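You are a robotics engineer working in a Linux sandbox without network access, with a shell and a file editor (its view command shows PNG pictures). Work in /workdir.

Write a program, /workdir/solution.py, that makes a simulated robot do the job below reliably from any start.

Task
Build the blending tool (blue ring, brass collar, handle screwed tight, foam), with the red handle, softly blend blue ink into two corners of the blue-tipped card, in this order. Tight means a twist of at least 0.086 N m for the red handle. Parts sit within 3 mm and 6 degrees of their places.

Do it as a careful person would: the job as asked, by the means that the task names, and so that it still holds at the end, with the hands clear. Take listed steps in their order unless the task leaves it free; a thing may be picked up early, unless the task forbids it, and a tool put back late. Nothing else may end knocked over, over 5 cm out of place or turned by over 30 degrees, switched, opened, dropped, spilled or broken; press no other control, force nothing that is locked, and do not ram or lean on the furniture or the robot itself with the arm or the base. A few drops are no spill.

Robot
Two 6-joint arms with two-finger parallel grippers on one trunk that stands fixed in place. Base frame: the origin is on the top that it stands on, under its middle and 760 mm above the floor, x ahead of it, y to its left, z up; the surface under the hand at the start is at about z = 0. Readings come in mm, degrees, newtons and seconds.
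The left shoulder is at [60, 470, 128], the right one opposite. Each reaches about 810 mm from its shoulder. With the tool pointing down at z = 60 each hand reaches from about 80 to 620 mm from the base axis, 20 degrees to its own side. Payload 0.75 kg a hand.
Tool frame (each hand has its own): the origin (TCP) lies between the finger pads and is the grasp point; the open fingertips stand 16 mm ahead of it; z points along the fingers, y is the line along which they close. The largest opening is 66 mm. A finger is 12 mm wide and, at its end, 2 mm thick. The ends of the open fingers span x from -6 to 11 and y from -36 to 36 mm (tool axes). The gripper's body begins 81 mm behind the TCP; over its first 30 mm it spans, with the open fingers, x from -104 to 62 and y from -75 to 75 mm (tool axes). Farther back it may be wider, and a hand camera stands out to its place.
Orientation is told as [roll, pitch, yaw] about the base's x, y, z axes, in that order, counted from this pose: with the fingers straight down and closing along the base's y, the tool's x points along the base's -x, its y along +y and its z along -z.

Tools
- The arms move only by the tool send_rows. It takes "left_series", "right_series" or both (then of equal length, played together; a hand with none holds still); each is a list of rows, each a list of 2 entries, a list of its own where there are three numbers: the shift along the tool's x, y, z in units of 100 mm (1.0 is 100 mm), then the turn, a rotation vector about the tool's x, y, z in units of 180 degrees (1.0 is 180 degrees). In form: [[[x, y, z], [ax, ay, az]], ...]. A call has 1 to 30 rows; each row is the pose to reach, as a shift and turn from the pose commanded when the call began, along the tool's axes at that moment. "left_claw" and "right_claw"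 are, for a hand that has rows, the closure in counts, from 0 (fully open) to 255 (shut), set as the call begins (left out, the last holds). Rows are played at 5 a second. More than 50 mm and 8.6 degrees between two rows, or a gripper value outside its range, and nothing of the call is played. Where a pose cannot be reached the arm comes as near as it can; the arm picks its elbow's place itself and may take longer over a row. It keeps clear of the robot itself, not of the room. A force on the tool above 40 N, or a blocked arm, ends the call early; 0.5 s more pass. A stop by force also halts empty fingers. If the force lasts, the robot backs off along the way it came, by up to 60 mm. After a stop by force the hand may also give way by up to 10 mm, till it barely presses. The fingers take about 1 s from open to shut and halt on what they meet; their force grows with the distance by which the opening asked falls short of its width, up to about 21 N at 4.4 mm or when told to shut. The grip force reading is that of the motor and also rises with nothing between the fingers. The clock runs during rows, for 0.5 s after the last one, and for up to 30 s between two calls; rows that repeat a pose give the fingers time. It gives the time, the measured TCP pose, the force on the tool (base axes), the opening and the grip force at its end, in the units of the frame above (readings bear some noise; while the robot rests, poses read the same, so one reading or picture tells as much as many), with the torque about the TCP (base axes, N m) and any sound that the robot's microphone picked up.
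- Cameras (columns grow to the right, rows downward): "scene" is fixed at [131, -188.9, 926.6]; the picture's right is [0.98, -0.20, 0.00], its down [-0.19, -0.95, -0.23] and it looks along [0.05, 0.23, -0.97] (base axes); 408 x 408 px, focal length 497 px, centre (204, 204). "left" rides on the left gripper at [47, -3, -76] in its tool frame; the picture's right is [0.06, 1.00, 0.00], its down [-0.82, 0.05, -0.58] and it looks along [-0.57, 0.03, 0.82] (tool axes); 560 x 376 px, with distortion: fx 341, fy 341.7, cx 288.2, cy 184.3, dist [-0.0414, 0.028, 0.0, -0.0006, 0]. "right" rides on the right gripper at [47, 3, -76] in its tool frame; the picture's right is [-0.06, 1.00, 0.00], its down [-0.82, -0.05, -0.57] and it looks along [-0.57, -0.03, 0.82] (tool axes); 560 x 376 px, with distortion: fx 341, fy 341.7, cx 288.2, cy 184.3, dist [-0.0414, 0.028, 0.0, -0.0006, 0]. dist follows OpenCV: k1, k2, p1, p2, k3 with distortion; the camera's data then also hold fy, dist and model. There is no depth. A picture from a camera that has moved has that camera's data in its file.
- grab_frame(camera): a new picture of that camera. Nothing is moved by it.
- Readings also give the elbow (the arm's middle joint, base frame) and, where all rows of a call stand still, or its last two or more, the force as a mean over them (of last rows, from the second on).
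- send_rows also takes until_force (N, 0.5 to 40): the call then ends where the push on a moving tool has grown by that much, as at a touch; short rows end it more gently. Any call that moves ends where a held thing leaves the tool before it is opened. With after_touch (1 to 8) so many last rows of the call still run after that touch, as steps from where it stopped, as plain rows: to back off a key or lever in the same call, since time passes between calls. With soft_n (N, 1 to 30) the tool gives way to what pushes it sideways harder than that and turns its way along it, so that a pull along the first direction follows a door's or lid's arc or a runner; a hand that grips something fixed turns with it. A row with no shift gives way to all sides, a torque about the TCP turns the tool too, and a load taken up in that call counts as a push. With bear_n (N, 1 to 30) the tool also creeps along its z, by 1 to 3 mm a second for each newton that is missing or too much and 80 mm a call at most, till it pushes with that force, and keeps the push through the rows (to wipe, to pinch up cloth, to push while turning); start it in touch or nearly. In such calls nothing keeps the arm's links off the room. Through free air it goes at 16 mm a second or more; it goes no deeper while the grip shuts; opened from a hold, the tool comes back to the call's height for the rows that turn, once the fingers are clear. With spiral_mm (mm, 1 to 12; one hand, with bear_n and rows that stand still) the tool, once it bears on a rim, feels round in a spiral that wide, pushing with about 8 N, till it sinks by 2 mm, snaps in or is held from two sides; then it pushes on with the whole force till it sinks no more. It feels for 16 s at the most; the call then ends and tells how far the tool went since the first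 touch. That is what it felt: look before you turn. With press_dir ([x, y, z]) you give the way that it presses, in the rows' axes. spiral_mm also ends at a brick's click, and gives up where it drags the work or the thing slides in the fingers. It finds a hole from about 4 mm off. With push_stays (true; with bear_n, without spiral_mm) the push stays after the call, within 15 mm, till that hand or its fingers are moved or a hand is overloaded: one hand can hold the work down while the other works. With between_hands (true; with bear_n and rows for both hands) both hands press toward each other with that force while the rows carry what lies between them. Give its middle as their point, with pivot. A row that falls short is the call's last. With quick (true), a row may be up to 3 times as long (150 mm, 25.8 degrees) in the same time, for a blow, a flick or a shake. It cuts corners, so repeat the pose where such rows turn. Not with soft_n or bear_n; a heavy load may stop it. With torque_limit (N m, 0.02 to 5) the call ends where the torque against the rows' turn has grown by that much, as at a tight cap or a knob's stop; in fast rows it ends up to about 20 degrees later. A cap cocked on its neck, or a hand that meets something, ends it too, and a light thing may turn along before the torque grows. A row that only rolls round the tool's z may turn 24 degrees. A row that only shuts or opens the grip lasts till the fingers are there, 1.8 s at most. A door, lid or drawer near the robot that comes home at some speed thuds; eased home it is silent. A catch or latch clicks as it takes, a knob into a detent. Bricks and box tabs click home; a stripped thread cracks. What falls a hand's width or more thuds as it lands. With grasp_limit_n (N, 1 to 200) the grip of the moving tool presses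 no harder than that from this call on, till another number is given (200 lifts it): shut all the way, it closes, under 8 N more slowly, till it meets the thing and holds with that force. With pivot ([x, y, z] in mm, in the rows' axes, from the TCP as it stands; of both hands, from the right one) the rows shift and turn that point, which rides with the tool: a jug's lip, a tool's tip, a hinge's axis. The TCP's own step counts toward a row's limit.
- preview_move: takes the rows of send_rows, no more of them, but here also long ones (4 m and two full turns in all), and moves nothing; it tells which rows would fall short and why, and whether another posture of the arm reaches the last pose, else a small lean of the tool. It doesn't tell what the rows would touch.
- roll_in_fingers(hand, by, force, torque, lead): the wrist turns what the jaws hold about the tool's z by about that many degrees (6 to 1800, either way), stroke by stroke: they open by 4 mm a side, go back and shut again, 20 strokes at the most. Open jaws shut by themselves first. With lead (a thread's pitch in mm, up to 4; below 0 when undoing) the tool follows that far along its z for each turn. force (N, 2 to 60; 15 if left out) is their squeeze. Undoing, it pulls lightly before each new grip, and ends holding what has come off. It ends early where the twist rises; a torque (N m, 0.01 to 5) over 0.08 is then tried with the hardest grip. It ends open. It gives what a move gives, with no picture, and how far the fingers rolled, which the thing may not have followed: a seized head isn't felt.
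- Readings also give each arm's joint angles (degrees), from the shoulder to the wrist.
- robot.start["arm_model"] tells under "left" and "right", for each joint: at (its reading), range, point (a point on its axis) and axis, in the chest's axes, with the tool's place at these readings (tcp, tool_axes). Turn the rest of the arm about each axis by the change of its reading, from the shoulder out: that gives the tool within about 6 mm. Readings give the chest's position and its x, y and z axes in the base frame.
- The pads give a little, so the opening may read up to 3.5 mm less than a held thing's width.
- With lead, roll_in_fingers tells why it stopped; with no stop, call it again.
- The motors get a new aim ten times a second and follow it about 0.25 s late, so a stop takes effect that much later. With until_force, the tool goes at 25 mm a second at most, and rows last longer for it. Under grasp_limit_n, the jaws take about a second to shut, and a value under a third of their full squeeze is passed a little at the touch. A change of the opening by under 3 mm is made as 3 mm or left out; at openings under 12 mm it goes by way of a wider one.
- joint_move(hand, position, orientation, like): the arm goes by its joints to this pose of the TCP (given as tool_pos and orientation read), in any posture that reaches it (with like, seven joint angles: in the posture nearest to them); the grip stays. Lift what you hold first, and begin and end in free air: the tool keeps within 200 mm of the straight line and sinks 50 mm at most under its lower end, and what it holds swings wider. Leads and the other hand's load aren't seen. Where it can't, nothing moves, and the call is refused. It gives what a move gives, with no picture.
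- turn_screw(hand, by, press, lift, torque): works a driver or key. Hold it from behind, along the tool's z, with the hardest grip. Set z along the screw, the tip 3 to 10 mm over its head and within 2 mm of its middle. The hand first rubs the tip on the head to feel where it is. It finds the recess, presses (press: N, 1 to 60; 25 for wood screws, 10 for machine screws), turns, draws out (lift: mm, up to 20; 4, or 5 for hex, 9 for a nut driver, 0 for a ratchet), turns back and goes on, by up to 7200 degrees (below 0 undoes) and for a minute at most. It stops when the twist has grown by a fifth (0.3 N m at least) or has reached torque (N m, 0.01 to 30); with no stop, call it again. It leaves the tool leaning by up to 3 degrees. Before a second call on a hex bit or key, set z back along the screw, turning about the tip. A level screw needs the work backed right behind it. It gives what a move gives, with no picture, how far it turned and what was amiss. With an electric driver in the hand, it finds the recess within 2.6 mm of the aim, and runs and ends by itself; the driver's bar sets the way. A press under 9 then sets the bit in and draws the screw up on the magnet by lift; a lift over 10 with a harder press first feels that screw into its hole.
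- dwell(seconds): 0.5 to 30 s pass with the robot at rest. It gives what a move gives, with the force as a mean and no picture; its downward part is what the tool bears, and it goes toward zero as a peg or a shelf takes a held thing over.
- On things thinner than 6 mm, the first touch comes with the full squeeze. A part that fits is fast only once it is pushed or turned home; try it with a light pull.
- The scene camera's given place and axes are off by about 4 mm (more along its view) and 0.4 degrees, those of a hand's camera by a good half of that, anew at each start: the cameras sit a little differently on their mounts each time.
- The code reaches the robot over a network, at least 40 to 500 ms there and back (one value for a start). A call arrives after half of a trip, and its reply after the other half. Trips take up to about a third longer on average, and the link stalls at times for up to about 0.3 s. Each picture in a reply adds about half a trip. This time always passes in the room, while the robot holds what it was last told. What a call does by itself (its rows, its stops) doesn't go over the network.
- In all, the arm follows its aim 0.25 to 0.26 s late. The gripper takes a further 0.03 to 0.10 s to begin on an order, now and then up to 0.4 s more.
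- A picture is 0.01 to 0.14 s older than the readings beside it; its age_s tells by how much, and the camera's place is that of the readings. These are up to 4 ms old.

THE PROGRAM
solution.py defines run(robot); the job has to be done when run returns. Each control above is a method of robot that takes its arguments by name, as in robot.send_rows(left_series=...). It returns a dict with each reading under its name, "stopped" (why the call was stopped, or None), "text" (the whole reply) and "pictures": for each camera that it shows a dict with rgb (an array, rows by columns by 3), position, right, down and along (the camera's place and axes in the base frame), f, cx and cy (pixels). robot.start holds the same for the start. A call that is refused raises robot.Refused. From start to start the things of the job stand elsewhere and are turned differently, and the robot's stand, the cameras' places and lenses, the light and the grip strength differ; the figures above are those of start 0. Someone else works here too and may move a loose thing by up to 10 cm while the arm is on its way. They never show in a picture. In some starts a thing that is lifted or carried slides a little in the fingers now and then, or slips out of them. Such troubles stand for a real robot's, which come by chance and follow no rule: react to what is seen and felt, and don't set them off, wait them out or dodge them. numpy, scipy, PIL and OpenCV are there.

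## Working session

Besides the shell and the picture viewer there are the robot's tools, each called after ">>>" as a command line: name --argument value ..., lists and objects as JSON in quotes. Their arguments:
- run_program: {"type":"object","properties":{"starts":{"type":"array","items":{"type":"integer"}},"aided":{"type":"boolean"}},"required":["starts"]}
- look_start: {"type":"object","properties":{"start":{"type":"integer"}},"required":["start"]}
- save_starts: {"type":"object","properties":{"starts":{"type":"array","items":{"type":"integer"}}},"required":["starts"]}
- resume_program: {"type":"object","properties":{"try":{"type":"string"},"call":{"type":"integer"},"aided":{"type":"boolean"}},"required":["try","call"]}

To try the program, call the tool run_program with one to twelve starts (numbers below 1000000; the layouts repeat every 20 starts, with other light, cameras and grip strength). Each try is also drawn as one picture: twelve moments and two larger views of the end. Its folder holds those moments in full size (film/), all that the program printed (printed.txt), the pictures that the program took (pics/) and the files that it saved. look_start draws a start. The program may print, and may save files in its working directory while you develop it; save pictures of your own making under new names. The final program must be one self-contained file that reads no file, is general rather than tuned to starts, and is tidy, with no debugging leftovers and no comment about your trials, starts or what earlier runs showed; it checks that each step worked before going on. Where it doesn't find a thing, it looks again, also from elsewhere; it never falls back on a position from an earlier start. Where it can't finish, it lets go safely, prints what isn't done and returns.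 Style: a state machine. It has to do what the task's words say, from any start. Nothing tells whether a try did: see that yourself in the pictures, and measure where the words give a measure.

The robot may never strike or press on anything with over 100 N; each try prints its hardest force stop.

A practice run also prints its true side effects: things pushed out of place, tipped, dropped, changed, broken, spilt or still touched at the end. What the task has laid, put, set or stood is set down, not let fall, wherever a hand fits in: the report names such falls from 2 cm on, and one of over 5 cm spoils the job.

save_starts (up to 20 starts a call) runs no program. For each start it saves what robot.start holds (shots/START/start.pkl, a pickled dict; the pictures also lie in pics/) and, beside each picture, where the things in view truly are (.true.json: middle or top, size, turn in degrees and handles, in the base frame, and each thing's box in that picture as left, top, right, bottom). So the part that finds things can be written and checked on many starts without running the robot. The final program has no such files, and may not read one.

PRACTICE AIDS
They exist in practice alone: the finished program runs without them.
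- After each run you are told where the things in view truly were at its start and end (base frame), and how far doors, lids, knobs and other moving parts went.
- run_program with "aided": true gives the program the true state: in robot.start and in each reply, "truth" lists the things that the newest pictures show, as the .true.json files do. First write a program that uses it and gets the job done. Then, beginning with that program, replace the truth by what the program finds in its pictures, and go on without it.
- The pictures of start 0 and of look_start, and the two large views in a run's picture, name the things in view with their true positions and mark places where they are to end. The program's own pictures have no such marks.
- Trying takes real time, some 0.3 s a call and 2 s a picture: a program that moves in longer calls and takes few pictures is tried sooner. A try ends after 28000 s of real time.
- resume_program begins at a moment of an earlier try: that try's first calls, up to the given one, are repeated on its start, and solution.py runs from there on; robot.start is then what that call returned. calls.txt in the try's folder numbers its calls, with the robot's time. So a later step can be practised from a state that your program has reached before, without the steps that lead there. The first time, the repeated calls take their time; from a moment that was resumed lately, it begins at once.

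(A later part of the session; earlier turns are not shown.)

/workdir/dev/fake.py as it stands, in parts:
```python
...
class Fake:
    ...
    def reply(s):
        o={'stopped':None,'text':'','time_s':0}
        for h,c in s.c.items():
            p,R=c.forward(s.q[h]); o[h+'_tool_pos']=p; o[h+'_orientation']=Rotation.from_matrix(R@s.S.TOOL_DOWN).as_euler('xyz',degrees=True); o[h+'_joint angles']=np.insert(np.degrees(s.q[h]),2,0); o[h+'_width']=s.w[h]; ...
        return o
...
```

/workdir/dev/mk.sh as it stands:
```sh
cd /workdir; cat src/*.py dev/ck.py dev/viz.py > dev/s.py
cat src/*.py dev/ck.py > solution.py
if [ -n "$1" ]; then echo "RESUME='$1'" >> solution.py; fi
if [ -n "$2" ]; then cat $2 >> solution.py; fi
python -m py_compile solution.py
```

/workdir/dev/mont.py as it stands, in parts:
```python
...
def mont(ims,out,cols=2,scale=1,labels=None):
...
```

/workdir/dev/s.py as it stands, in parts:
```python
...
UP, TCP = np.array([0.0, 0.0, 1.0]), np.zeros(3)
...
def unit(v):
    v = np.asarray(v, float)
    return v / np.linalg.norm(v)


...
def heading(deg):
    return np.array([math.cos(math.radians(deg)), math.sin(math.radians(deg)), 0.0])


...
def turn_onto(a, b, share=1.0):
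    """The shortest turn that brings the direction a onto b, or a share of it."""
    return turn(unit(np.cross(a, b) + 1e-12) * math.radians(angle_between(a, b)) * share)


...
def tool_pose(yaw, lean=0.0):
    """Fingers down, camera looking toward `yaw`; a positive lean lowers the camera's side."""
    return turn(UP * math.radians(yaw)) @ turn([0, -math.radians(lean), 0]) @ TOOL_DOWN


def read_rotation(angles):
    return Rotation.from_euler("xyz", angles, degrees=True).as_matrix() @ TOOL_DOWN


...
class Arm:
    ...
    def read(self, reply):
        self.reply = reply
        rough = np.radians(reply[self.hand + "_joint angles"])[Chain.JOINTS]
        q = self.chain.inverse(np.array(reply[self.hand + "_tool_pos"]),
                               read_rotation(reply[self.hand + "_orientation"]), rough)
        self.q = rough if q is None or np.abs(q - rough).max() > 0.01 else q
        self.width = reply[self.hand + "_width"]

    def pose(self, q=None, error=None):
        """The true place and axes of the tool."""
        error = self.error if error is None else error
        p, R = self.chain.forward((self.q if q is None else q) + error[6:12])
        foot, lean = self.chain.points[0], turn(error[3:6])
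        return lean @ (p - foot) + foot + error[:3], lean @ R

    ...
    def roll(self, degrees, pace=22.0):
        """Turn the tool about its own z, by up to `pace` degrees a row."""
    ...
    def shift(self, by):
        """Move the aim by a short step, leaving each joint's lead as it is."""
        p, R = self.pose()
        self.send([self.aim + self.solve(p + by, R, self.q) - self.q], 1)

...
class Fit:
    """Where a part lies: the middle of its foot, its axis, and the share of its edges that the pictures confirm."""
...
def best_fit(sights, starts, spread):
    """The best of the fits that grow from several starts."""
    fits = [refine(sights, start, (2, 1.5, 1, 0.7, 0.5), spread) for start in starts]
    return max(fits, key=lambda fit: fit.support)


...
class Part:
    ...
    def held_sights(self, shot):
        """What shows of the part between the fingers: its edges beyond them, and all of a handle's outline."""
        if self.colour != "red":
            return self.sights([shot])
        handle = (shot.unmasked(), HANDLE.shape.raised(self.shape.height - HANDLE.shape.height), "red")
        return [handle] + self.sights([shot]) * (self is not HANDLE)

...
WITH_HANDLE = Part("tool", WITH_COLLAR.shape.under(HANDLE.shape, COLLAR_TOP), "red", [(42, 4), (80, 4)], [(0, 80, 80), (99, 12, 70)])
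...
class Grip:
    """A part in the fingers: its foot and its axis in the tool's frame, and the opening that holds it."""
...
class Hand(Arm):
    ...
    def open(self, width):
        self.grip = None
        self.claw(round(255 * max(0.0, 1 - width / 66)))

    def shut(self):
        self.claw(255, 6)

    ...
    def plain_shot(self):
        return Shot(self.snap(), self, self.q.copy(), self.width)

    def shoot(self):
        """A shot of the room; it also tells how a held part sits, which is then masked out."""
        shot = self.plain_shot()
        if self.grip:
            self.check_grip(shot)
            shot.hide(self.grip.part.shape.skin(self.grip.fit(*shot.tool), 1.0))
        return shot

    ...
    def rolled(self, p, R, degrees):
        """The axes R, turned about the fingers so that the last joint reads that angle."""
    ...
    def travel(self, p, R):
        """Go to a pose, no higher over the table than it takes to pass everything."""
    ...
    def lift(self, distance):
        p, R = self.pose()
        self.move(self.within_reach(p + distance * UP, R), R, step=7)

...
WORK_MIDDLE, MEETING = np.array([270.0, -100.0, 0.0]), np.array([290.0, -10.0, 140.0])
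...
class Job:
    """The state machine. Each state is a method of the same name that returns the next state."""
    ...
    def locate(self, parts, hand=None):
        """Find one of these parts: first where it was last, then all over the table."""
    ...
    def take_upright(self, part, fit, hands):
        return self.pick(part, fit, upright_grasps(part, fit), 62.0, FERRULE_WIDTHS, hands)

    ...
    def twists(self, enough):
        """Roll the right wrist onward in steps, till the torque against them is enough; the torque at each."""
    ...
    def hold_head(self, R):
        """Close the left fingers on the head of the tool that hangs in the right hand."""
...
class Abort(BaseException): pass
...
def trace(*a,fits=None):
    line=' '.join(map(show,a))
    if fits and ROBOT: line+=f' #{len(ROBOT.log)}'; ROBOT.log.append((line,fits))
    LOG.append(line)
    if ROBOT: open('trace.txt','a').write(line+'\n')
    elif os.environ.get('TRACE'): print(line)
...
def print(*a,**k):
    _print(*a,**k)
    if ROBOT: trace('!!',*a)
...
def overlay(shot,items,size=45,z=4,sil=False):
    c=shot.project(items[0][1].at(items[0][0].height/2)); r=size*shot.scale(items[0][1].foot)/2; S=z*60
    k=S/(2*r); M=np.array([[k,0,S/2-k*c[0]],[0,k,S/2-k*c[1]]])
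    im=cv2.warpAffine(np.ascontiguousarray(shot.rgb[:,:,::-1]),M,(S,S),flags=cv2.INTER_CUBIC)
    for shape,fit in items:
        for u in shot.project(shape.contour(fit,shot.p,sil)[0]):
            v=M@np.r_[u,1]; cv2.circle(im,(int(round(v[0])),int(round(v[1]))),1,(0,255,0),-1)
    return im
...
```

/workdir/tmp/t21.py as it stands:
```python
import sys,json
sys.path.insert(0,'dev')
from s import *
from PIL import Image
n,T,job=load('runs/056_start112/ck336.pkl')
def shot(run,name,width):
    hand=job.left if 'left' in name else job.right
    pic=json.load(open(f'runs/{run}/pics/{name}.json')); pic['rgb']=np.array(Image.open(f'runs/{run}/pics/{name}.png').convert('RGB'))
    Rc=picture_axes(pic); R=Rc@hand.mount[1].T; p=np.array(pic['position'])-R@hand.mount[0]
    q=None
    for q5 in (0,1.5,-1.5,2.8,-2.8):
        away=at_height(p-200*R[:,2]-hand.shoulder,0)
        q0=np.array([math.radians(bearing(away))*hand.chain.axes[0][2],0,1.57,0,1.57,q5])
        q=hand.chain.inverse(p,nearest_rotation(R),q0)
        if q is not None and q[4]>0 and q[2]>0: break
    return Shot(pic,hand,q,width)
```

View /workdir/tmp/v.png

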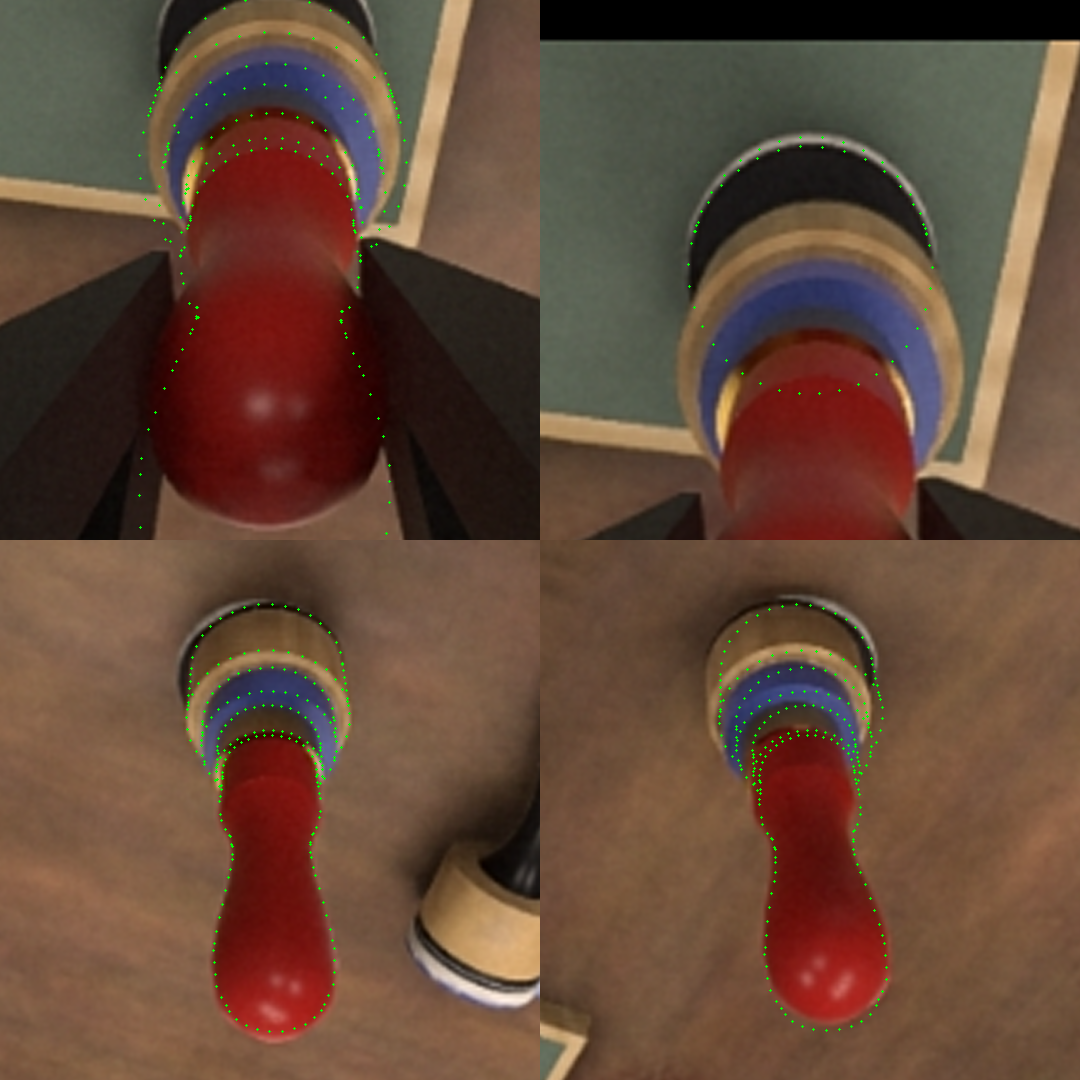

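```bash
cd /workdir && cat > tmp/t22.py <<'EOF'
exec(open('tmp/t21.py').read())
hand=job.right
ims=[]
for w in (16.5,):
    s=shot('055_start112','386_right',w)
    p,R=s.tool
    for z in range(54,100,4):
        f=best_fit(WITH_HANDLE.held_sights(s),[Fit(p+R@[x,0,z],-R[:,2]) for x in(-2,0,2,4)],(3,3,10))
        g=Grip(WITH_HANDLE,f,s.tool,0); print(z,g.foot,g.axis,round(f.support,2))
        if not ims or f.support>best.support: best=f; ims=[0]
ims=[overlay(s,[(WITH_HANDLE.shape,best)],70,9)]
mont(ims,'tmp/v.png',2,1,['']*4)
EOF
python tmp/t22.py; grep -h "^grip" runs/05[134]*/trace.txt | grep -E "^grip (tool|red)" | python -c "
import sys,re
for l in sys.stdin:
    v=re.findall(r'\[([^\]]*)\]',l); z=[float(re.split('[ ,]+',x.strip())[2]) for x in v[::2]]
    if abs(z[3]-z[0])>4 or abs(z[2]-z[0])>4: print(l[:300].strip())
"
```

```text
54 [ 2.01  0.07 52.97] [ 0.01 -0.01 -1.  ] 0.27
58 [ 3.01 -0.42 60.66] [ 0.02  0.01 -1.  ] 0.36
62 [ 1.27  0.1  67.74] [-0.01  0.   -1.  ] 0.41
66 [ 0.19  0.55 71.03] [ 0.01 -0.01 -1.  ] 0.46
70 [-0.43  0.93 74.31] [-0.01 -0.02 -1.  ] 0.47
74 [-0.71  1.01 75.15] [ 0.01 -0.02 -1.  ] 0.5
78 [-1.72  0.9  81.18] [ 0.04 -0.01 -1.  ] 0.57
82 [-1.95  0.9  81.69] [ 0.06 -0.01 -1.  ] 0.74
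86 [-2.02  0.96 82.33] [ 0.06 -0.01 -1.  ] 0.72
90 [-2.08  0.9  83.1 ] [ 0.05 -0.01 -1.  ] 0.72
94 [-2.28  0.75 92.43] [ 0.02 -0.01 -1.  ] 0.44
98 [-1.86  0.86 98.26] [-0.01 -0.01 -1.  ] 0.42
grip red handle [41.41  0.   27.5 ] [-0.9   0.   -0.44] (([43.37, -0.29, 27.57]), ([-0.9 ,  0.  , -0.44]), 0.7) (([42.71, -0.38, 28.55]), ([-0.9 ,  0.  , -0.44]), 0.7) (([39.69, -1.22, 32.4 ]), ([-0.82,  0.03, -0.58]), 0.88) 17.10 #15
grip red handle [ 1.04  0.05 22.77] [-0.  0. -1.] (([ 0.71,  0.08, 23.14]), ([-0.,  0., -1.]), 0.55) (([ 0.63,  0.08, 23.25]), ([-0.,  0., -1.]), 0.55) (([ 2.18,  0.26, 27.32]), ([-0.1 , -0.01, -0.99]), 0.68) 16.30 #26
grip tool with the foam [ 0.5  0.  59. ] [ 0.  0. -1.] (([ 2.19, -0.45, 59.19]), ([ 0., -0., -1.]), 0.42) (([-0.92,  0.12, 73.55]), ([ 0., -0., -1.]), 0.57) (([-1.03,  0.29, 74.39]), ([-0.01, -0.  , -1.  ]), 0.58) 14.40 #54
grip red handle [41.63  0.   27.72] [-0.9  -0.   -0.43] (([42.06,  0.25, 27.84]), ([-0.9 , -0.  , -0.43]), 0.71) (([42.32,  0.29, 26.63]), ([-0.9 , -0.  , -0.43]), 0.73) (([39.55,  0.51, 32.43]), ([-0.8 , -0.01, -0.6 ]), 0.83) 17.10 #13
grip tool [ 1.11 -0.28 52.96] [ 0.  0. -1.] (([ 0.78, -0.17, 53.08]), ([ 0.,  0., -1.]), 0.3) (([ 0.86, -0.04, 67.99]), ([ 0.,  0., -1.]), 0.38) (([ 3.62,  1.33, 57.67]), ([-0.01, -0.03, -1.  ]), 0.55) 16.40 #26
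```

```bash
cd /workdir; for r in runs/04[369]_* runs/05[1346]_*; do echo "$r"; sed -n '/== TIGHTEN/,/is tight\|== INSPECT/p' $r/trace.txt | grep -E "^\[|^twist|^head held|^width" | cut -c1-150; done 2>/dev/null | head -190
```

```text
runs/043_start40
runs/043_start41
width 16.70
[-0.02  0.05 -0.01 -0.02  0.02  0.01 -0.04 -0.    0.05 -0.03  0.02 -0.05  0.03 -0.    0.06]
head held [0.36 0.07 0.4 ] 29.60
[0.13 0.08 0.11 0.14 0.14 0.15 0.2  0.19 0.16 0.12 0.17 0.12 0.05 0.02 0.18]
twist 0.17 16.30 29.60
runs/043_start42
width 16.10
[-0.06 -0.01 -0.03 -0.04  0.05 -0.05 -0.03  0.09  0.02  0.01  0.05 -0.01  0.04  0.04 -0.04]
head held [0.58 1.17 0.23] 29.70
[0.1  0.1  0.12 0.21 0.27 0.3 ]
twist 0.21 16.10 29.70
runs/046_start44
width 16.60
[ 0.    0.04  0.08 -0.03  0.02  0.04 -0.01 -0.   -0.04  0.06 -0.04 -0.01  0.06 -0.04  0.05]
head held [0.94 0.53 0.61] 29.60
[0.2  0.12 0.08 0.06 0.17 0.12 0.12 0.13 0.17 0.16 0.08 0.09 0.17 0.02 0.14]
twist 0.14 16.50 29.60
runs/046_start45
width 16.50
[ 0.06 -0.03 -0.02 -0.04 -0.   -0.07  0.02  0.04 -0.01 -0.03 -0.05 -0.05 -0.05  0.04  0.02]
head held [ 0.29 -0.07 -0.52] 29.70
[0.05 0.04 0.2  0.14 0.12 0.18]
twist 0.17 16.50 29.70
runs/049_start51
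width 16.10
[ 0.03  0.02 -0.01  0.01 -0.05  0.07 -0.    0.07  0.07 -0.04  0.06 -0.03  0.03  0.01 -0.02]
head held [-0.05  0.18  1.18] 29.50
[ 0.1  -0.01 -0.01  0.02  0.01  0.04 -0.03  0.01 -0.03  0.01 -0.04  0.02  0.   -0.01  0.01]
twist 0.00 15.90 29.50
[0.09 0.01 0.06 0.06 0.16 0.13 0.1  0.12 0.17 0.25 0.18 0.23]
twist 0.18 16.20 29.50
runs/049_start56
width 16.20
[-0.02  0.03  0.06  0.01  0.01  0.01 -0.03  0.05  0.03  0.03  0.03 -0.01  0.07 -0.05  0.07]
head held [ 0.49 -0.62  0.21] 29.40
[0.09 0.03 0.02 0.03 0.03 0.11 0.04 0.05 0.11 0.09 0.17 0.17 0.13 0.21 0.13]
twist 0.15 13.50 29.40
runs/051_start61
width 16.10
[-0.02 -0.01  0.05 -0.    0.08 -0.05  0.1   0.08 -0.03 -0.02  0.06 -0.    0.01  0.05 -0.02]
head held [ 0.15 -0.55  2.23] 29.40
[0.07 0.05 0.06 0.02 0.03 0.1  0.16 0.07 0.19 0.05 0.2  0.14 0.13 0.19 0.21]
twist 0.15 16.10 29.40
runs/051_start68
width 16.20
[-0.   -0.    0.07 -0.02  0.05  0.06  0.04  0.06  0.02  0.05  0.03 -0.03  0.05  0.07  0.01]
head held [0.18 0.06 0.92] 29.80
[ 0.03  0.08 -0.03  0.01  0.05  0.02  0.01 -0.01 -0.05  0.03 -0.01  0.01  0.    0.04  0.04]
twist -0.01 16.20 29.80
[0.04 0.05 0.14 0.25 0.19 0.16 0.22 0.29]
twist 0.18 16.30 29.80
runs/053_start70
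width 16.50
[-0.01 -0.02  0.04 -0.06 -0.01  0.02  0.04 -0.01  0.01  0.03  0.04 -0.02 -0.03  0.05 -0.03]
head held [-0.27  0.18 -0.09] 30.00
[-0.01  0.   -0.01  0.07 -0.    0.09  0.09  0.04  0.02  0.16  0.14  0.11  0.13  0.14  0.16]
twist 0.12 16.50 30.00
runs/053_start73
width 16.00
[-0.05  0.05  0.04  0.04  0.08 -0.03  0.02 -0.01  0.06 -0.05 -0.   -0.04  0.06 -0.02  0.08]
head held [-0.23 -0.5   0.72] 29.40
[ 0.03 -0.04  0.03  0.06  0.01 -0.02  0.    0.01  0.01  0.02  0.01  0.   -0.04  0.07  0.03]
twist 0.01 16.00 29.40
[0.02 0.   0.05 0.01 0.05 0.05 0.02 0.09 0.05 0.13 0.03 0.15 0.12 0.12 0.13]
twist 0.12 16.20 29.40
runs/053_start75
width 16.30
[-0.01  0.03  0.03 -0.07 -0.02  0.03 -0.02 -0.02  0.04  0.07  0.08 -0.04 -0.05 -0.01 -0.03]
head held [ 0.36 -0.17  0.2 ] 29.60
[0.01 0.09 0.03 0.14 0.04 0.09 0.11 0.17 0.13 0.23 0.2 ]
twist 0.18 16.30 29.60
runs/053_start77
width 16.50
[-0.01 -0.02  0.1   0.04  0.06  0.07 -0.01  0.02 -0.    0.07  0.01  0.1  -0.03  0.07  0.03]
head held [1.15 0.19 1.59] 29.00
[ 0.1   0.    0.05 -0.02  0.05  0.03 -0.01  0.05  0.1   0.    0.06  0.05  0.05  0.11  0.07]
twist 0.04 16.20 29.00
[0.04 0.09 0.01 0.03 0.12 0.03 0.15 0.14 0.08 0.11 0.15 0.16 0.24 0.15 0.22]
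twist 0.16 16.50 29.00
runs/054_start82
width 16.50
[ 0.06 -0.01 -0.05  0.08 -0.01 -0.01 -0.05 -0.05  0.03 -0.03  0.07 -0.03  0.03 -0.03  0.04]
head held [ 0.11 -0.55 -0.83] 29.70
[-0.01  0.09  0.01  0.03 -0.01  0.02  0.04  0.11  0.17  0.19  0.13  0.11  0.09  0.19  0.04]
twist 0.15 16.50 29.70
runs/054_start83
width 16.10
[ 0.    0.06 -0.02 -0.03  0.08  0.05  0.06 -0.02  0.05 -0.   -0.06  0.04  0.    0.07  0.  ]
head held [ 0.44 -0.84  0.39] 29.70
[ 0.01  0.1   0.02  0.02 -0.03  0.02  0.04 -0.01  0.    0.05 -0.01  0.01 -0.02  0.02  0.04]
twist 0.02 16.10 29.70
[ 0.08  0.01  0.04 -0.    0.02  0.08  0.1   0.02  0.09  0.17  0.05  0.15  0.1   0.23  0.2 ]
twist 0.15 16.10 29.70
runs/054_start84
width 16.30
[ 0.06 -0.02  0.08  0.01  0.04 -0.01 -0.02 -0.03  0.03 -0.05 -0.03  0.05  0.05 -0.04 -0.04]
head held [ 0.58 -0.97  0.6 ] 29.40
[ 0.09  0.01  0.03 -0.01 -0.03  0.03  0.06  0.03 -0.04  0.01  0.    0.04  0.01  0.01  0.01]
twist 0.04 16.00 29.40
[0.06 0.03 0.16 0.06 0.17 0.18 0.15 0.13 0.19 0.15 0.24]
twist 0.19 16.30 29.40
runs/054_start91
width 16.40
[-0.   -0.02 -0.05 -0.02  0.02  0.08 -0.01  0.01  0.03  0.05  0.01  0.01  0.08  0.    0.02]
head held [ 0.62 -0.16  2.13] 29.40
[ 0.02  0.02  0.01 -0.01 -0.02 -0.01 -0.01  0.03 -0.04  0.07 -0.02 -0.06  0.06  0.06 -0.06]
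twist -0.01 16.40 29.40
[-0.    0.09 -0.02 -0.09  0.06 -0.01  0.04  0.    0.03  0.07  0.06 -0.07  0.13 -0.04 -0.  ]
twist 0.02 16.40 29.40
[ 0.08 -0.02  0.06  0.09  0.02  0.03  0.05  0.05 -0.01  0.01  0.02  0.02  0.04  0.06  0.09]
twist 0.03 16.40 29.40
[0.21 0.25 0.13 0.2  0.24]
twist 0.18 16.40 29.40
runs/054_start94
width 16.30
[-0.01 -0.02  0.02  0.02 -0.04  0.02 -0.01  0.06 -0.01  0.05 -0.02  0.05  0.03  0.08  0.04]
head held [ 0.02 -0.83  0.92] 29.60
[-0.01 -0.02  0.03  0.09 -0.01  0.02  0.08  0.03  0.1   0.01  0.12  0.15  0.18  0.14  0.16]
twist 0.13 16.20 29.60
[0.16 0.16 0.28 0.17 0.18 0.25]
twist 0.19 16.40 29.60
runs/054_start98
width 16.70
[ 0.02  0.07  0.07 -0.02  0.04 -0.02  0.08 -0.04 -0.    0.04  0.04 -0.    0.04  0.03  0.08]
head held [ 0.27 -0.29  0.31] 29.60
[ 0.04 -0.01  0.07 -0.02  0.   -0.01  0.02 -0.01  0.02  0.1   0.13  0.06  0.07  0.12  0.21]
twist 0.09 16.70 29.60
[0.19 0.24 0.18 0.19]
twist 0.18 16.70 29.60
runs/056_start106
width 16.40
[ 0.01  0.06 -0.07  0.03  0.02  0.   -0.   -0.02  0.01  0.08 -0.05  0.01  0.08  0.03  0.03]
head held [ 2.28 -0.39  0.79] 29.60
[ 0.03 -0.02 -0.   -0.03 -0.03 -0.01  0.04 -0.02 -0.03 -0.03  0.04  0.02  0.15  0.03  0.03]
twist 0.04 16.40 29.60
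[0.13 0.08 0.2  0.1  0.14 0.18 0.14 0.14 0.15 0.06 0.14 0.05 0.09 0.2  0.24]
twist 0.14 16.60 29.60
[0.16 0.1  0.1  0.02 0.12 0.07 0.16 0.2  0.13 0.1  0.01 0.   0.17 0.23 0.15]
twist 0.13 16.60 29.60
runs/056_start112
width 16.50
[ 0.01  0.05 -0.01  0.04  0.06  0.08 -0.01  0.1   0.08  0.07 -0.03  0.11 -0.01 -0.02  0.04]
head held [ 0.54 -0.77  0.46] 29.80
[0.   0.09 0.03 0.05 0.02 0.02 0.05 0.05 0.07 0.07 0.11 0.12 0.1  0.17 0.21]
twist 0.11 16.20 29.80
[0.13 0.23 0.2  0.19 0.28]
twist 0.18 16.20 29.80
```

```bash
cd /workdir && cat > tmp/x_tw.py <<'EOF'
def rel(job,tag):
    job.right.plain_shot(); job.left.plain_shot()
    T=job.robot.T; a=job.left.pose()[1][:,0]; xs=[]
    for k in('wooden head','red handle'):
        h=heading(T[k]['yaw']); x=unit(h-UP*(h@a)/a[2]); xs.append(x)
    ang=math.degrees(math.atan2(np.cross(xs[0],xs[1])@a,xs[0]@xs[1]))
    trace('REL',tag,round(ang,1),[(T[k]['yaw'],T[k]['tilt']) for k in('wooden head','red handle')],job.right.width,job.right.reply['right_grasp_force'],job.left.width)
def tighten(self):
    left, right = self.left, self.right
    fit = self.locate([WITH_HANDLE], right)[1]
    self.take_upright(WITH_HANDLE, fit, [right])
    right.lift(25)
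    right.shoot()
    holding = tool_pose(60, -60)
    up = holding[:, 0]
    R = right.rolled(MEETING + 47 * up, turn_onto(UP, up) @ tool_pose(0), -40)
    right.travel(MEETING - 9.5 * up - R @ right.grip.foot, R)
    idle = np.mean(self.twists(math.inf)[5:])
    right.roll(-75)
    self.hold_head(holding)
    start=right.aim[5]
    def again(shift=0):
        right.open(30)
        right.roll(math.degrees(start - right.aim[5]))
        if shift: right.shift(-shift*right.pose()[1][:,2])
        right.shut()
    rel(self,'begin')
    for k in range(3):
        trace('mean',np.mean(self.twists(math.inf))-idle); rel(self,'slow'); again()
    for k in range(2):
        right.roll(66,22); r=right.reply; trace('m',-read_rotation(r["right_orientation"])[:, 2] @ r["right_moment"]); rel(self,'fast'); again()
    again(-4)
    trace('mean',np.mean(self.twists(math.inf))-idle); rel(self,'deep slow'); again(43)
    for k in range(2):
        trace('mean',np.mean(self.twists(math.inf))-idle); rel(self,'bulb slow'); again()
    right.roll(66,22); rel(self,'bulb fast')
    raise Abort()
Job.tighten=tighten
EOF
sh dev/mk.sh 056_start106/ck276 tmp/x_tw.py
```

```text
(no output)
```

>>> resume_program --try "056_start106" --call 276 --aided true

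```text
start 106: the program ran to its end; ended at 791 s after 190 calls; force stops 0; side effects: blender kit is still touched; picture: runs/057_start106/film.png
truly, at the start (base frame, mm): wooden head middle [251.0, -59.0, 22.0], turned 91.0 degrees; blue ring middle [189.0, -64.0, 4.0], turned -79.0 degrees; brass collar middle [300.0, -62.0, 4.0], turned 48.0 degrees; fresh foam disc middle [278.0, -124.0, 12.0], turned -90.0 degrees; red handle middle [363.0, -155.0, 9.0], turned 8.0 degrees; white card with a blue corner middle [289.0, 177.0, 1.0], its own corners [[220.0, 231.0, 0.0], [219.0, 123.0, 0.0], [359.0, 122.0, 0.0], [359.0, 230.0, 0.0]], 100% lying open; blending tool for blue ink middle [303.0, 94.0, 13.0], turned -84.0 degrees; blue foam pad middle [342.0, 99.0, 19.0], turned -84.0 degrees; heat tool switch middle [355.0, -386.0, 55.0], turned to -12.0 degrees (shut -12.0, open 12.0); blending parts board middle [252.0, -150.0, 9.0], turned 90.0 degrees; craft heat tool middle [296.0, -385.0, 25.0], turned -90.0 degrees; rubber roller middle [335.0, -270.0, 16.0], turned to 1.8 degrees (shut 0.0, open 360.0); black ink pad lid middle [504.0, 35.0, 12.0], turned -106.0 degrees; black ink pad middle [504.0, 35.0, 8.0], turned -106.0 degrees; rubber stamp middle [505.0, -100.0, 12.0], turned -76.0 degrees; craft heat tool cord middle [521.0, -447.0, 8.0]
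truly, at the end (base frame, mm): wooden head middle [281.0, -15.0, 152.0], turned -49.0 degrees; blue ring middle [281.0, -17.0, 153.0], turned 73.0 degrees; brass collar middle [278.0, -20.0, 160.0], turned -37.0 degrees; fresh foam disc middle [278.0, -124.0, 12.0], turned -90.0 degrees; red handle middle [271.0, -33.0, 188.0], turned 146.0 degrees; white card with a blue corner middle [289.0, 177.0, 1.0], its own corners [[220.0, 231.0, 0.0], [219.0, 123.0, 0.0], [359.0, 122.0, 0.0], [359.0, 230.0, 0.0]], 100% lying open; blending tool for blue ink middle [303.0, 94.0, 13.0], turned -84.0 degrees; blending parts board middle [252.0, -150.0, 9.0], turned 90.0 degrees; black ink pad lid middle [504.0, 35.0, 12.0], turned -106.0 degrees; black ink pad middle [504.0, 35.0, 8.0], turned -106.0 degrees; rubber stamp middle [505.0, -100.0, 12.0], turned -76.0 degrees; teal ink pad lid middle [500.0, 160.0, 12.0], turned -87.0 degrees; rubber roller middle [335.0, -270.0, 16.0], turned to 1.8 degrees (shut 0.0, open 360.0); teal ink pad middle [500.0, 160.0, 8.0], turned -87.0 degrees; ink roller middle [267.0, -270.0, 7.0], turned -90.0 degrees; star stamp middle [505.0, -190.0, 12.0], turned -117.0 degrees
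truly, parts that move: heat tool switch turns from -12 (shut) to 12 (open) degrees: -12 at the start, -12 to -12 on the way, -12 at the end; rubber roller turns from 0 (shut) to 360 (open) degrees: 1.8 at the start, 1.8 to 1.8 on the way, 1.8 at the end; mister trigger turns from 0 (shut) to 22 (open) degrees: -0 at the start, -0 to -0 on the way, -0 at the end
```

```bash
cd /workdir; cat runs/057_start106/trace.txt | cut -c1-200
```

```text
== TIGHTEN call 276 t547 p56 head[266,-53,22]t0y22 ring[266,-53,23]t0y145 llar[265,-53,31]t0y36 ndle[266,-53,63]t0y-37 disc[278,-124,12]t180y-90
examine [268.4  -56.37  45.5 ] [('tool', ([268.42, -56.27,  -0.  ]), 0, 0.8)] #0
grasp tool right (([267.42, -56.27,  54.  ]), ([ 0.,  0., -1.]), 34)
last look tool [ 0.08 -0.33 -0.01] 0.80 #1
homing 0 0.21 1.05
at [0.27 0.06 1.05]
width 16.40
grip tool [ 0.89  0.   53.27] [ 0.01 -0.   -1.  ] (([ 0.45,  0.27, 53.69]), ([ 0.01,  0.  , -1.  ]), 0.7) (([ 0.41,  0.26, 53.78]), ([ 0.01,  0.  , -1.  ]), 0.7) (([ 0.22,  0.22, 52.72]), ([ 0.03,  0.
[-0.03 -0.03  0.06  0.05 -0.03  0.01 -0.01  0.06  0.06  0.02  0.09  0.08 -0.03 -0.05 -0.05]
head seen [ 0.89 -0.93  1.22] [ 1.   -0.01  0.01] 0.68 #3
head held [-0.14 -0.87  0.2 ] 29.60
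REL begin -58.90 [(-45.0, 31), (-104.0, 31)] 16.40 23.90 29.60
[ 0.1  -0.02  0.06  0.08 -0.04  0.04  0.    0.08  0.02 -0.04 -0.02  0.03 -0.04  0.14  0.05]
mean 0.01
REL slow -131.90 [(-45.0, 30), (177.0, 30)] 16.40 24.00 29.60
[0.02 0.14 0.18 0.08 0.12 0.18 0.25 0.08 0.11 0.15 0.07 0.11 0.2  0.1  0.13]
mean 0.11
REL slow -154.50 [(-45.0, 30), (157.0, 30)] 16.60 23.90 29.60
[0.21 0.05 0.02 0.05 0.11 0.11 0.15 0.15 0.02 0.04 0.   0.03 0.09 0.12 0.22]
mean 0.07
REL slow -154.50 [(-46.0, 30), (156.0, 30)] 16.60 24.00 29.60
m -0.02
REL fast -160.30 [(-46.0, 30), (151.0, 30)] 16.40 23.80 29.60
m -0.01
REL fast -160.30 [(-47.0, 29), (150.0, 29)] 16.40 24.50 29.60
[ 0.17  0.12  0.15  0.16  0.1  -0.02  0.14  0.12  0.21  0.09  0.05  0.16  0.16  0.16  0.14]
mean 0.11
REL deep slow -160.40 [(-48.0, 27), (149.0, 27)] 16.40 23.60 29.60
[0.19 0.08 0.19 0.16 0.11 0.22 0.09 0.11 0.1  0.09 0.14 0.13 0.22 0.15 0.1 ]
mean 0.12
REL bulb slow -162.70 [(-48.0, 29), (147.0, 29)] 17.20 23.50 29.60
[0.07 0.09 0.12 0.1  0.11 0.11 0.21 0.09 0.22 0.15 0.09 0.15 0.19 0.11 0.18]
mean 0.11
REL bulb slow -163.90 [(-48.0, 30), (146.0, 30)] 17.20 24.30 29.60
REL bulb fast -162.80 [(-49.0, 30), (146.0, 30)] 17.40 24.30 29.60
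ABORT
```

```bash
cd /workdir; for r in runs/05[134]_*; do echo -n "$r: "; grep -E "^tint|^brush|== INK" $r/trace.txt | awk '/^tint/{printf "%s ",$3} /^brush/{printf "(d%.1f n%s) ",$2,$4} /INK/{printf "| "}'; echo; done
```

```text
runs/051_start61: | -0.00 (d1.5 n10) 0.06 (d2.1 n12) 0.23 (d2.1 n11) 0.33 | 0.34 (d2.7 n4) 0.42 | 0.00 (d2.7 n12) 0.12 (d3.3 n12) 0.26 (d3.3 n12) 0.46 
runs/051_start68: | 0.00 (d1.5 n10) 0.24 (d1.5 n7) 0.39 | 0.00 (d1.5 n12) 0.27 (d1.5 n6) 0.33 | 0.34 (d2.1 n4) 0.41 
runs/053_start70: | 0.00 (d1.5 n10) 0.16 (d1.5 n12) 0.40 | 0.01 (d1.5 n12) 0.15 (d1.5 n12) 0.31 (d1.5 n6) 0.44 
runs/053_start73: | 0.01 (d1.5 n10) 0.19 (d1.5 n12) 0.44 | -0.00 (d1.5 n12) 0.15 (d1.5 n12) 0.34 (d1.5 n4) 0.42 
runs/053_start75: | 0.00 (d1.5 n10) 0.20 (d1.5 n11) 0.33 (d1.5 n5) 0.45 | 0.00 (d1.5 n12) 0.07 (d2.1 n12) 0.30 (d2.1 n6) 0.42 
runs/053_start77: | 0.02 (d1.5 n10) 0.12 (d2.1 n12) 0.34 (d2.1 n4) 0.35 | 0.42 | 0.01 (d2.7 n12) 0.15 (d2.7 n12) 0.37 
runs/054_start82: | 0.02 (d1.5 n10) 0.33 (d0.9 n4) 0.40 | 0.00 (d0.9 n12) 0.14 (d0.9 n12) 0.37 
runs/054_start83: | 0.00 (d1.5 n10) 0.29 (d0.9 n4) 0.29 | 0.29 (d1.5 n4) 0.38 | 0.00 (d1.5 n12) 0.17 (d1.5 n12) 0.36 (d1.5 n4) 0.34 | 0.34 (d2.1 n4) 0.41 
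runs/054_start84: | 0.00 (d1.5 n10) 0.09 (d2.1 n12) 0.42 | 0.02 (d2.1 n12) 0.16 (d2.1 n12) 0.41 
runs/054_start91: | 0.00 (d1.5 n10) 0.18 (d1.5 n12) 0.41 | 0.00 (d1.5 n12) 0.20 (d1.5 n12) 0.43 
runs/054_start94: | 0.00 (d1.5 n10) 0.09 (d2.1 n12) 0.39 | 0.00 (d2.1 n12) 0.13 (d2.7 n12) 0.30 (d2.7 n6) 0.39 
runs/054_start98: | 0.00 (d1.5 n10) 0.17 (d1.5 n12) 0.35 (d1.5 n4) 0.43 | 0.00 (d1.5 n12) 0.22 (d1.5 n10) 0.41 
```

```bash
cd /workdir && cat src/50_room.py; grep -H "Trouble" runs/04[369]_*/trace.txt runs/05[1346]_*/trace.txt runs/055*/printed.txt | cut -c1-170
```

```text
# ---------------------------------------------------------------- flat things: board, card and ink pad

class Slab:
    """A flat, oblong thing. Its coloured outline reaches from the level `foot` up to `top`."""

    def __init__(self, name, size, colour, foot, top):
        self.name, self.colour, self.foot, self.top = name, colour, foot, top
        self.half, self.height = np.array(size[:2]) / 2, size[2]

    def track(self, shots, place, reach=14):
        """Move a place onto the border of the slab's colour, which lies within `reach` mm."""
        ticks = np.linspace(-0.9, 0.9, 21)
        flat = np.array([(t, side) for t in ticks for side in (-1, 1)] + [(side, t) for t in ticks for side in (-1, 1)])
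        for window in [size for size in (30, 25, 20, 14, 10, 6, 3, 2, 1.5) if size <= reach]:
            H, g, agree, seen = np.diag([0.01, 0.01, 20.0]), np.zeros(3), 0.0, 0
            for shot in shots:
                points, outs = place.at(flat * self.half), np.trunc(flat) @ place.axes
                points[:, 2] = np.where(((shot.p - points) * outs).sum(1) > 0, self.foot, self.top)
                shown = shot.shows(points)
                if not shown.any():
                    continue
                points, outs, uv = points[shown], outs[shown], shot.project(points[shown])
                offset, strength = edge_offsets(shot, uv, (shot.project(points + 0.5 * outs) - uv), 2 * window, self.colour)
                offset = offset / 2
                J = np.c_[outs[:, :2], np.cross(points - place.centre, outs)[:, 2]]
                weight = strength / (1 + (offset / (0.5 * window)) ** 2)
                H, g = H + J.T @ (J * weight[:, None]), g + J.T @ (weight * offset)
                agree, seen = agree + (strength * (np.abs(offset) < 2.0)).sum(), seen + len(uv)
            step = np.linalg.solve(H, g)
            place = Place(self, place.centre + [step[0], step[1], 0], place.yaw + math.degrees(step[2]),
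                          agree / max(seen, 0.4 * len(flat)))
        return place

    def find(self, shots):
        """Places of slabs like this one in the shots, the clearest first."""
        mask = (top_view(shots, self.colour, self.top)[0] > 0.5).astype(np.uint8)
        places = []
        for contour in cv2.findContours(cv2.morphologyEx(mask, cv2.MORPH_OPEN, np.ones((5, 5))),
                                        cv2.RETR_EXTERNAL, cv2.CHAIN_APPROX_SIMPLE)[0]:
            centre, sides, yaw = cv2.minAreaRect(contour)
            if 0.5 < cv2.contourArea(contour) * CELL ** 2 / (4 * self.half.prod()) < 1.6:
                place = Place(self, at_height(GRID_ORIGIN + CELL * np.array(centre), self.top), yaw + 90 * (sides[1] > sides[0]))
                place = self.track(shots, place)
                inner = place.at(np.random.default_rng(0).uniform(-0.8, 0.8, (60, 2)) * self.half)
                filled = on_grid(mask.astype(np.float32), inner).mean()
                places.append(Place(self, place.centre, place.yaw, place.support * min(1.0, filled / 0.75)))
        return sorted((place for place in places if place.support > 0.45), key=lambda place: -place.support)


class Place:
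    """Where a slab lies, and the share of its edges that the pictures confirm."""

    def __init__(self, slab, centre, yaw, support=0.0):
        self.slab, self.centre, self.yaw, self.support = slab, centre, yaw, support
        self.axes = np.array([heading(yaw), heading(yaw + 90)])

    def at(self, local):
        return self.centre + np.asarray(local, float) @ self.axes

    def beyond(self, points):
        """How far points lie outside the slab's edges, seen from above."""
        past = np.abs((points - self.centre) @ self.axes.T) - self.slab.half
        return gap_of(past[..., 0], past[..., 1])


def on_grid(image, points):
    return sample(image, (points[:, :2] - GRID_ORIGIN) / CELL)


FELT, FRAME = Slab("parts board", (99, 99, BOARD_TOP), "felt", BOARD_TOP, BOARD_TOP), 5.5
CARD = Slab("blue-tipped card", (139.7, 108, 0.5), "white", 0.0, 0.5)
PAD = Slab("open ink pad", (94, 66, 15), "black", 0.0, 5.0)
CORNERS = np.array([(1, 1), (-1, 1), (-1, -1), (1, -1)])


def corner_tints(shots, card):
    """How blue each corner of the card is (log of blue over red, counted from the card's white); NaN if unseen."""
    def paper(shot, local):
        """The blueness of the points that show paper, their share, and the share of those that are overexposed."""
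        points = card.at(local)
        colour, red = sample(shot.colour, shot.project(points)), sample(shot.image, shot.project(points))[:, 0]
        good = shot.shows(points) & (colour[:, 0] > 0.25) & (colour[:, 1] < -0.12)
        return -(colour[good, 1] + colour[good, 2]), good.mean(), (red[good] > 250).sum() / max(good.sum(), 1)

    inset = np.array([(a, b) for a in range(3, 17) for b in range(3, 17) if a + b <= 21])
    middle = np.array([(a, b) for a in range(-66, 67, 4) for b in range(-50, 51, 4)])
    tints = np.full((len(shots), 4), np.nan)
    for row, shot in zip(tints, shots):
        white, share, overexposed = paper(shot, middle)
        for k, corner in enumerate(CORNERS if share > 0.25 else []):
            blue, share, _ = paper(shot, corner * (CARD.half - inset))
            if share > 0.7:
                row[k] = (blue.mean() - np.percentile(white, 35)) * (1 + 0.25 * overexposed)
    return np.array([max((tint for tint in column if tint == tint), default=np.nan) for column in tints.T])


# ---------------------------------------------------------------- the room

class Room:
    """What is known of the table: the job's things at their places, and where other things stand."""
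    LOW, HIGH = 35.0, 55.0

    def __init__(self):
        self.floor = np.zeros(GRID_SHAPE, bool)
        self.fits, self.places, self.foreign, self.pictures = {}, {}, None, 0

    def chart(self, shots):
        share, count = top_view(shots, "table", 0.0)
        self.floor = np.where(count > 0.5, share > 0.62, self.floor)
        self.foreign = None

    def note(self, part, fit):
        """Enter a part's place; the cells that it hides count as bare."""
        self.fits[part] = fit
        outline = (part.shape.skin(fit, 11)[:, :2] - GRID_ORIGIN) / CELL
        self.floor |= cv2.fillConvexPoly(np.zeros(GRID_SHAPE, np.uint8), cv2.convexHull(outline.astype(np.int32)), 1) > 0
        self.foreign = None

    def note_slab(self, place):
        self.places[place.slab] = place
        self.floor |= place.beyond(np.dstack([GRID, np.zeros(GRID_SHAPE)])) < (FRAME + 9 if place.slab is FELT else 3)
        self.foreign = None

    def foreign_maps(self):
        """Distances from other things; slim ones are taken to be low, broad ones high."""
        if self.foreign is None:
            self.foreign, taken = [], 1 - self.floor.astype(np.uint8)
            for steps, height in ((((cv2.MORPH_OPEN, 3), (cv2.MORPH_CLOSE, 11)), self.LOW), (((cv2.MORPH_OPEN, 31),), self.HIGH)):
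                for step, size in steps:
                    taken = cv2.morphologyEx(taken, step, cv2.getStructuringElement(cv2.MORPH_ELLIPSE, (size, size)))
                away, within = (np.minimum(cv2.distanceTransform(mask, cv2.DIST_L2, 3), 500) for mask in (1 - taken, taken))
                self.foreign.append((CELL * (away - within), height))
        return self.foreign

    def known_gaps(self, points, without=None):
        """The distances of a cloud of points from each known thing."""
        x, y, z = points.T
        radius, from_arms = np.hypot(x, y), np.hypot(x - 50, np.abs(y) - 470)
        gaps = [radius.min() - 35, gap_of(radius - 52, z - 35).min(), gap_of(from_arms - 110, z - 100).min()]
        for slab, place in self.places.items():
            if slab is not CARD:
                gaps.append(gap_of(place.beyond(points) - FRAME * (slab is FELT), z - slab.height + 1).min())
        for part, fit in self.fits.items():
            if part is not without:
                gaps.append(part.shape.distance(fit, points))
        return np.array(gaps)

    def foreign_gaps(self, points):
        return np.array([gap_of(on_grid(away, points), points[:, 2] - height).min() for away, height in self.foreign_maps()])

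    def gap(self, points, without=None):
        return min(self.known_gaps(points, without).min(), self.foreign_gaps(points).min())

    def ease(self, points, without=None, enough=12.0):
        """How roomy it is for a cloud of points: 0 at best, below -100 where it meets a known thing."""
        known = self.known_gaps(points, without)
        return ((np.minimum(known, enough) - enough).sum() + 200 * min(known.min(), 0) - 100 * (known.min() < 0)
                + (np.clip(self.foreign_gaps(points), -enough, enough) - enough).sum())

    def level(self, points):
        """The height of the ground under points."""
        return BOARD_TOP * (self.places[FELT].beyond(points) < FRAME)
runs/043_start40/trace.txt:!! Trouble with standing the handle up: the red handle does not go over the stud
runs/043_start40/trace.txt:!! Trouble with standing the handle up: there is no room to grasp the red handle
runs/043_start40/trace.txt:!! Trouble with standing the handle up: there is no room to grasp the red handle
runs/043_start40/trace.txt:!! Trouble with standing the handle up: there is no room to grasp the red handle
runs/043_start40/trace.txt:!! Trouble with standing the handle up: there is no room to grasp the red handle
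runs/043_start40/trace.txt:!! Trouble with standing the handle up: there is no room to grasp the red handle
runs/043_start40/trace.txt:!! Trouble with standing the handle up: there is no room to grasp the red handle
runs/043_start41/trace.txt:!! Trouble with standing the handle up: there is no room to grasp the red handle
runs/043_start41/trace.txt:!! Trouble with standing the handle up: the red handle does not go over the stud
runs/043_start41/trace.txt:!! Trouble with standing the handle up: the red handle does not go over the stud
runs/043_start41/trace.txt:!! Trouble with screwing the handle on: the fingers did not close on the handle as they should
runs/043_start41/trace.txt:!! Trouble with standing the handle up: the red handle does not go over the stud
runs/043_start41/trace.txt:!! Trouble with screwing the handle on: the fingers did not close on the handle as they should
runs/043_start41/trace.txt:!! Trouble with checking the tool: the head with the collar is not to be found
runs/043_start41/trace.txt:!! Trouble with checking the tool: the head with the collar is not to be found
runs/043_start41/trace.txt:!! Trouble with blending two corners: the tool has slid in the fingers
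runs/043_start41/trace.txt:!! Trouble with blending two corners: the card's corner is not to be seen
runs/043_start41/trace.txt:!! Trouble with blending two corners: the tool has slid in the fingers
runs/043_start41/trace.txt:!! Trouble with passing the tool to the left hand: the fingers came to rest short of the tool with the foam
runs/043_start42/trace.txt:!! Trouble with the brass collar: there is no room to grasp the brass collar
runs/043_start42/trace.txt:!! Trouble with standing the handle up: the red handle does not go over the stud
runs/043_start42/trace.txt:!! Trouble with blending two corners: it makes no headway
runs/043_start42/trace.txt:!! Trouble with passing the tool to the left hand: the fingers came to rest short of the tool with the foam
runs/043_start42/trace.txt:!! Trouble with blending two corners: it makes no headway
runs/043_start42/trace.txt:!! Trouble with blending two corners: it makes no headway
runs/043_start42/trace.txt:!! Trouble with passing the tool to the left hand: the fingers came to rest short of the tool with the foam
runs/043_start42/trace.txt:!! Trouble with blending two corners: it makes no headway
runs/043_start42/trace.txt:!! Trouble with blending two corners: it makes no headway
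runs/043_start42/trace.txt:!! Trouble with blending two corners: it makes no headway
runs/043_start42/trace.txt:!! Trouble with blending two corners: it makes no headway
runs/046_start44/trace.txt:!! Trouble with standing the handle up: the right hand was stopped: stopped in row 20 (right hand): the held thing left the tool; the commanded
runs/046_start44/trace.txt:!! Trouble with blending two corners: the tool has slid in the fingers
runs/046_start44/trace.txt:!! Trouble with blending two corners: the tool has slid in the fingers
runs/046_start44/trace.txt:!! Trouble with blending two corners: the tool has slid in the fingers
runs/046_start45/trace.txt:!! Trouble with screwing the handle on: the red handle is no longer where it was
runs/046_start45/trace.txt:!! Trouble with screwing the handle on: the red handle is no longer where it was
runs/046_start45/trace.txt:!! Trouble with screwing the handle on: the red handle is no longer where it was
runs/046_start45/trace.txt:!! Trouble with blending two corners: the tool has slid in the fingers
runs/049_start51/trace.txt:!! Trouble with standing the handle up: the red handle does not go over the stud
runs/049_start51/trace.txt:!! Trouble with standing the handle up: the red handle does not go over the stud
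runs/049_start51/trace.txt:!! Trouble with standing the handle up: the red handle does not go over the stud
runs/049_start56/trace.txt:!! Trouble with passing the tool to the left hand: the tool has slid in the fingers
runs/051_start61/trace.txt:!! Trouble with screwing the handle on: the red handle is no longer where it was
runs/053_start73/trace.txt:!! Trouble with the blue ring: the blue ring is no longer where it was
runs/054_start82/trace.txt:!! Trouble with standing the handle up: the red handle is no longer where it was
runs/054_start83/trace.txt:!! Trouble with screwing the handle on: the fingers came to rest short of the red handle
runs/054_start83/trace.txt:!! Trouble with screwing the handle on: the fingers came to rest short of the red handle
runs/054_start84/trace.txt:!! Trouble with standing the handle up: the head with the collar is not to be found
runs/054_start84/trace.txt:!! Trouble with passing the tool to the left hand: the tool has slid in the fingers
runs/056_start106/trace.txt:!! Trouble with standing the handle up: the red handle is no longer where it was
runs/055_start105/printed.txt:Trouble with standing the handle up: the red handle is no longer where it was
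runs/055_start107/printed.txt:Trouble with the blue ring: the blue ring is no longer where it was
runs/055_start109/printed.txt:Trouble with passing the tool to the left hand: the tool has slid in the fingers
runs/055_start112/printed.txt:Trouble with blending two corners: it makes no headway
```

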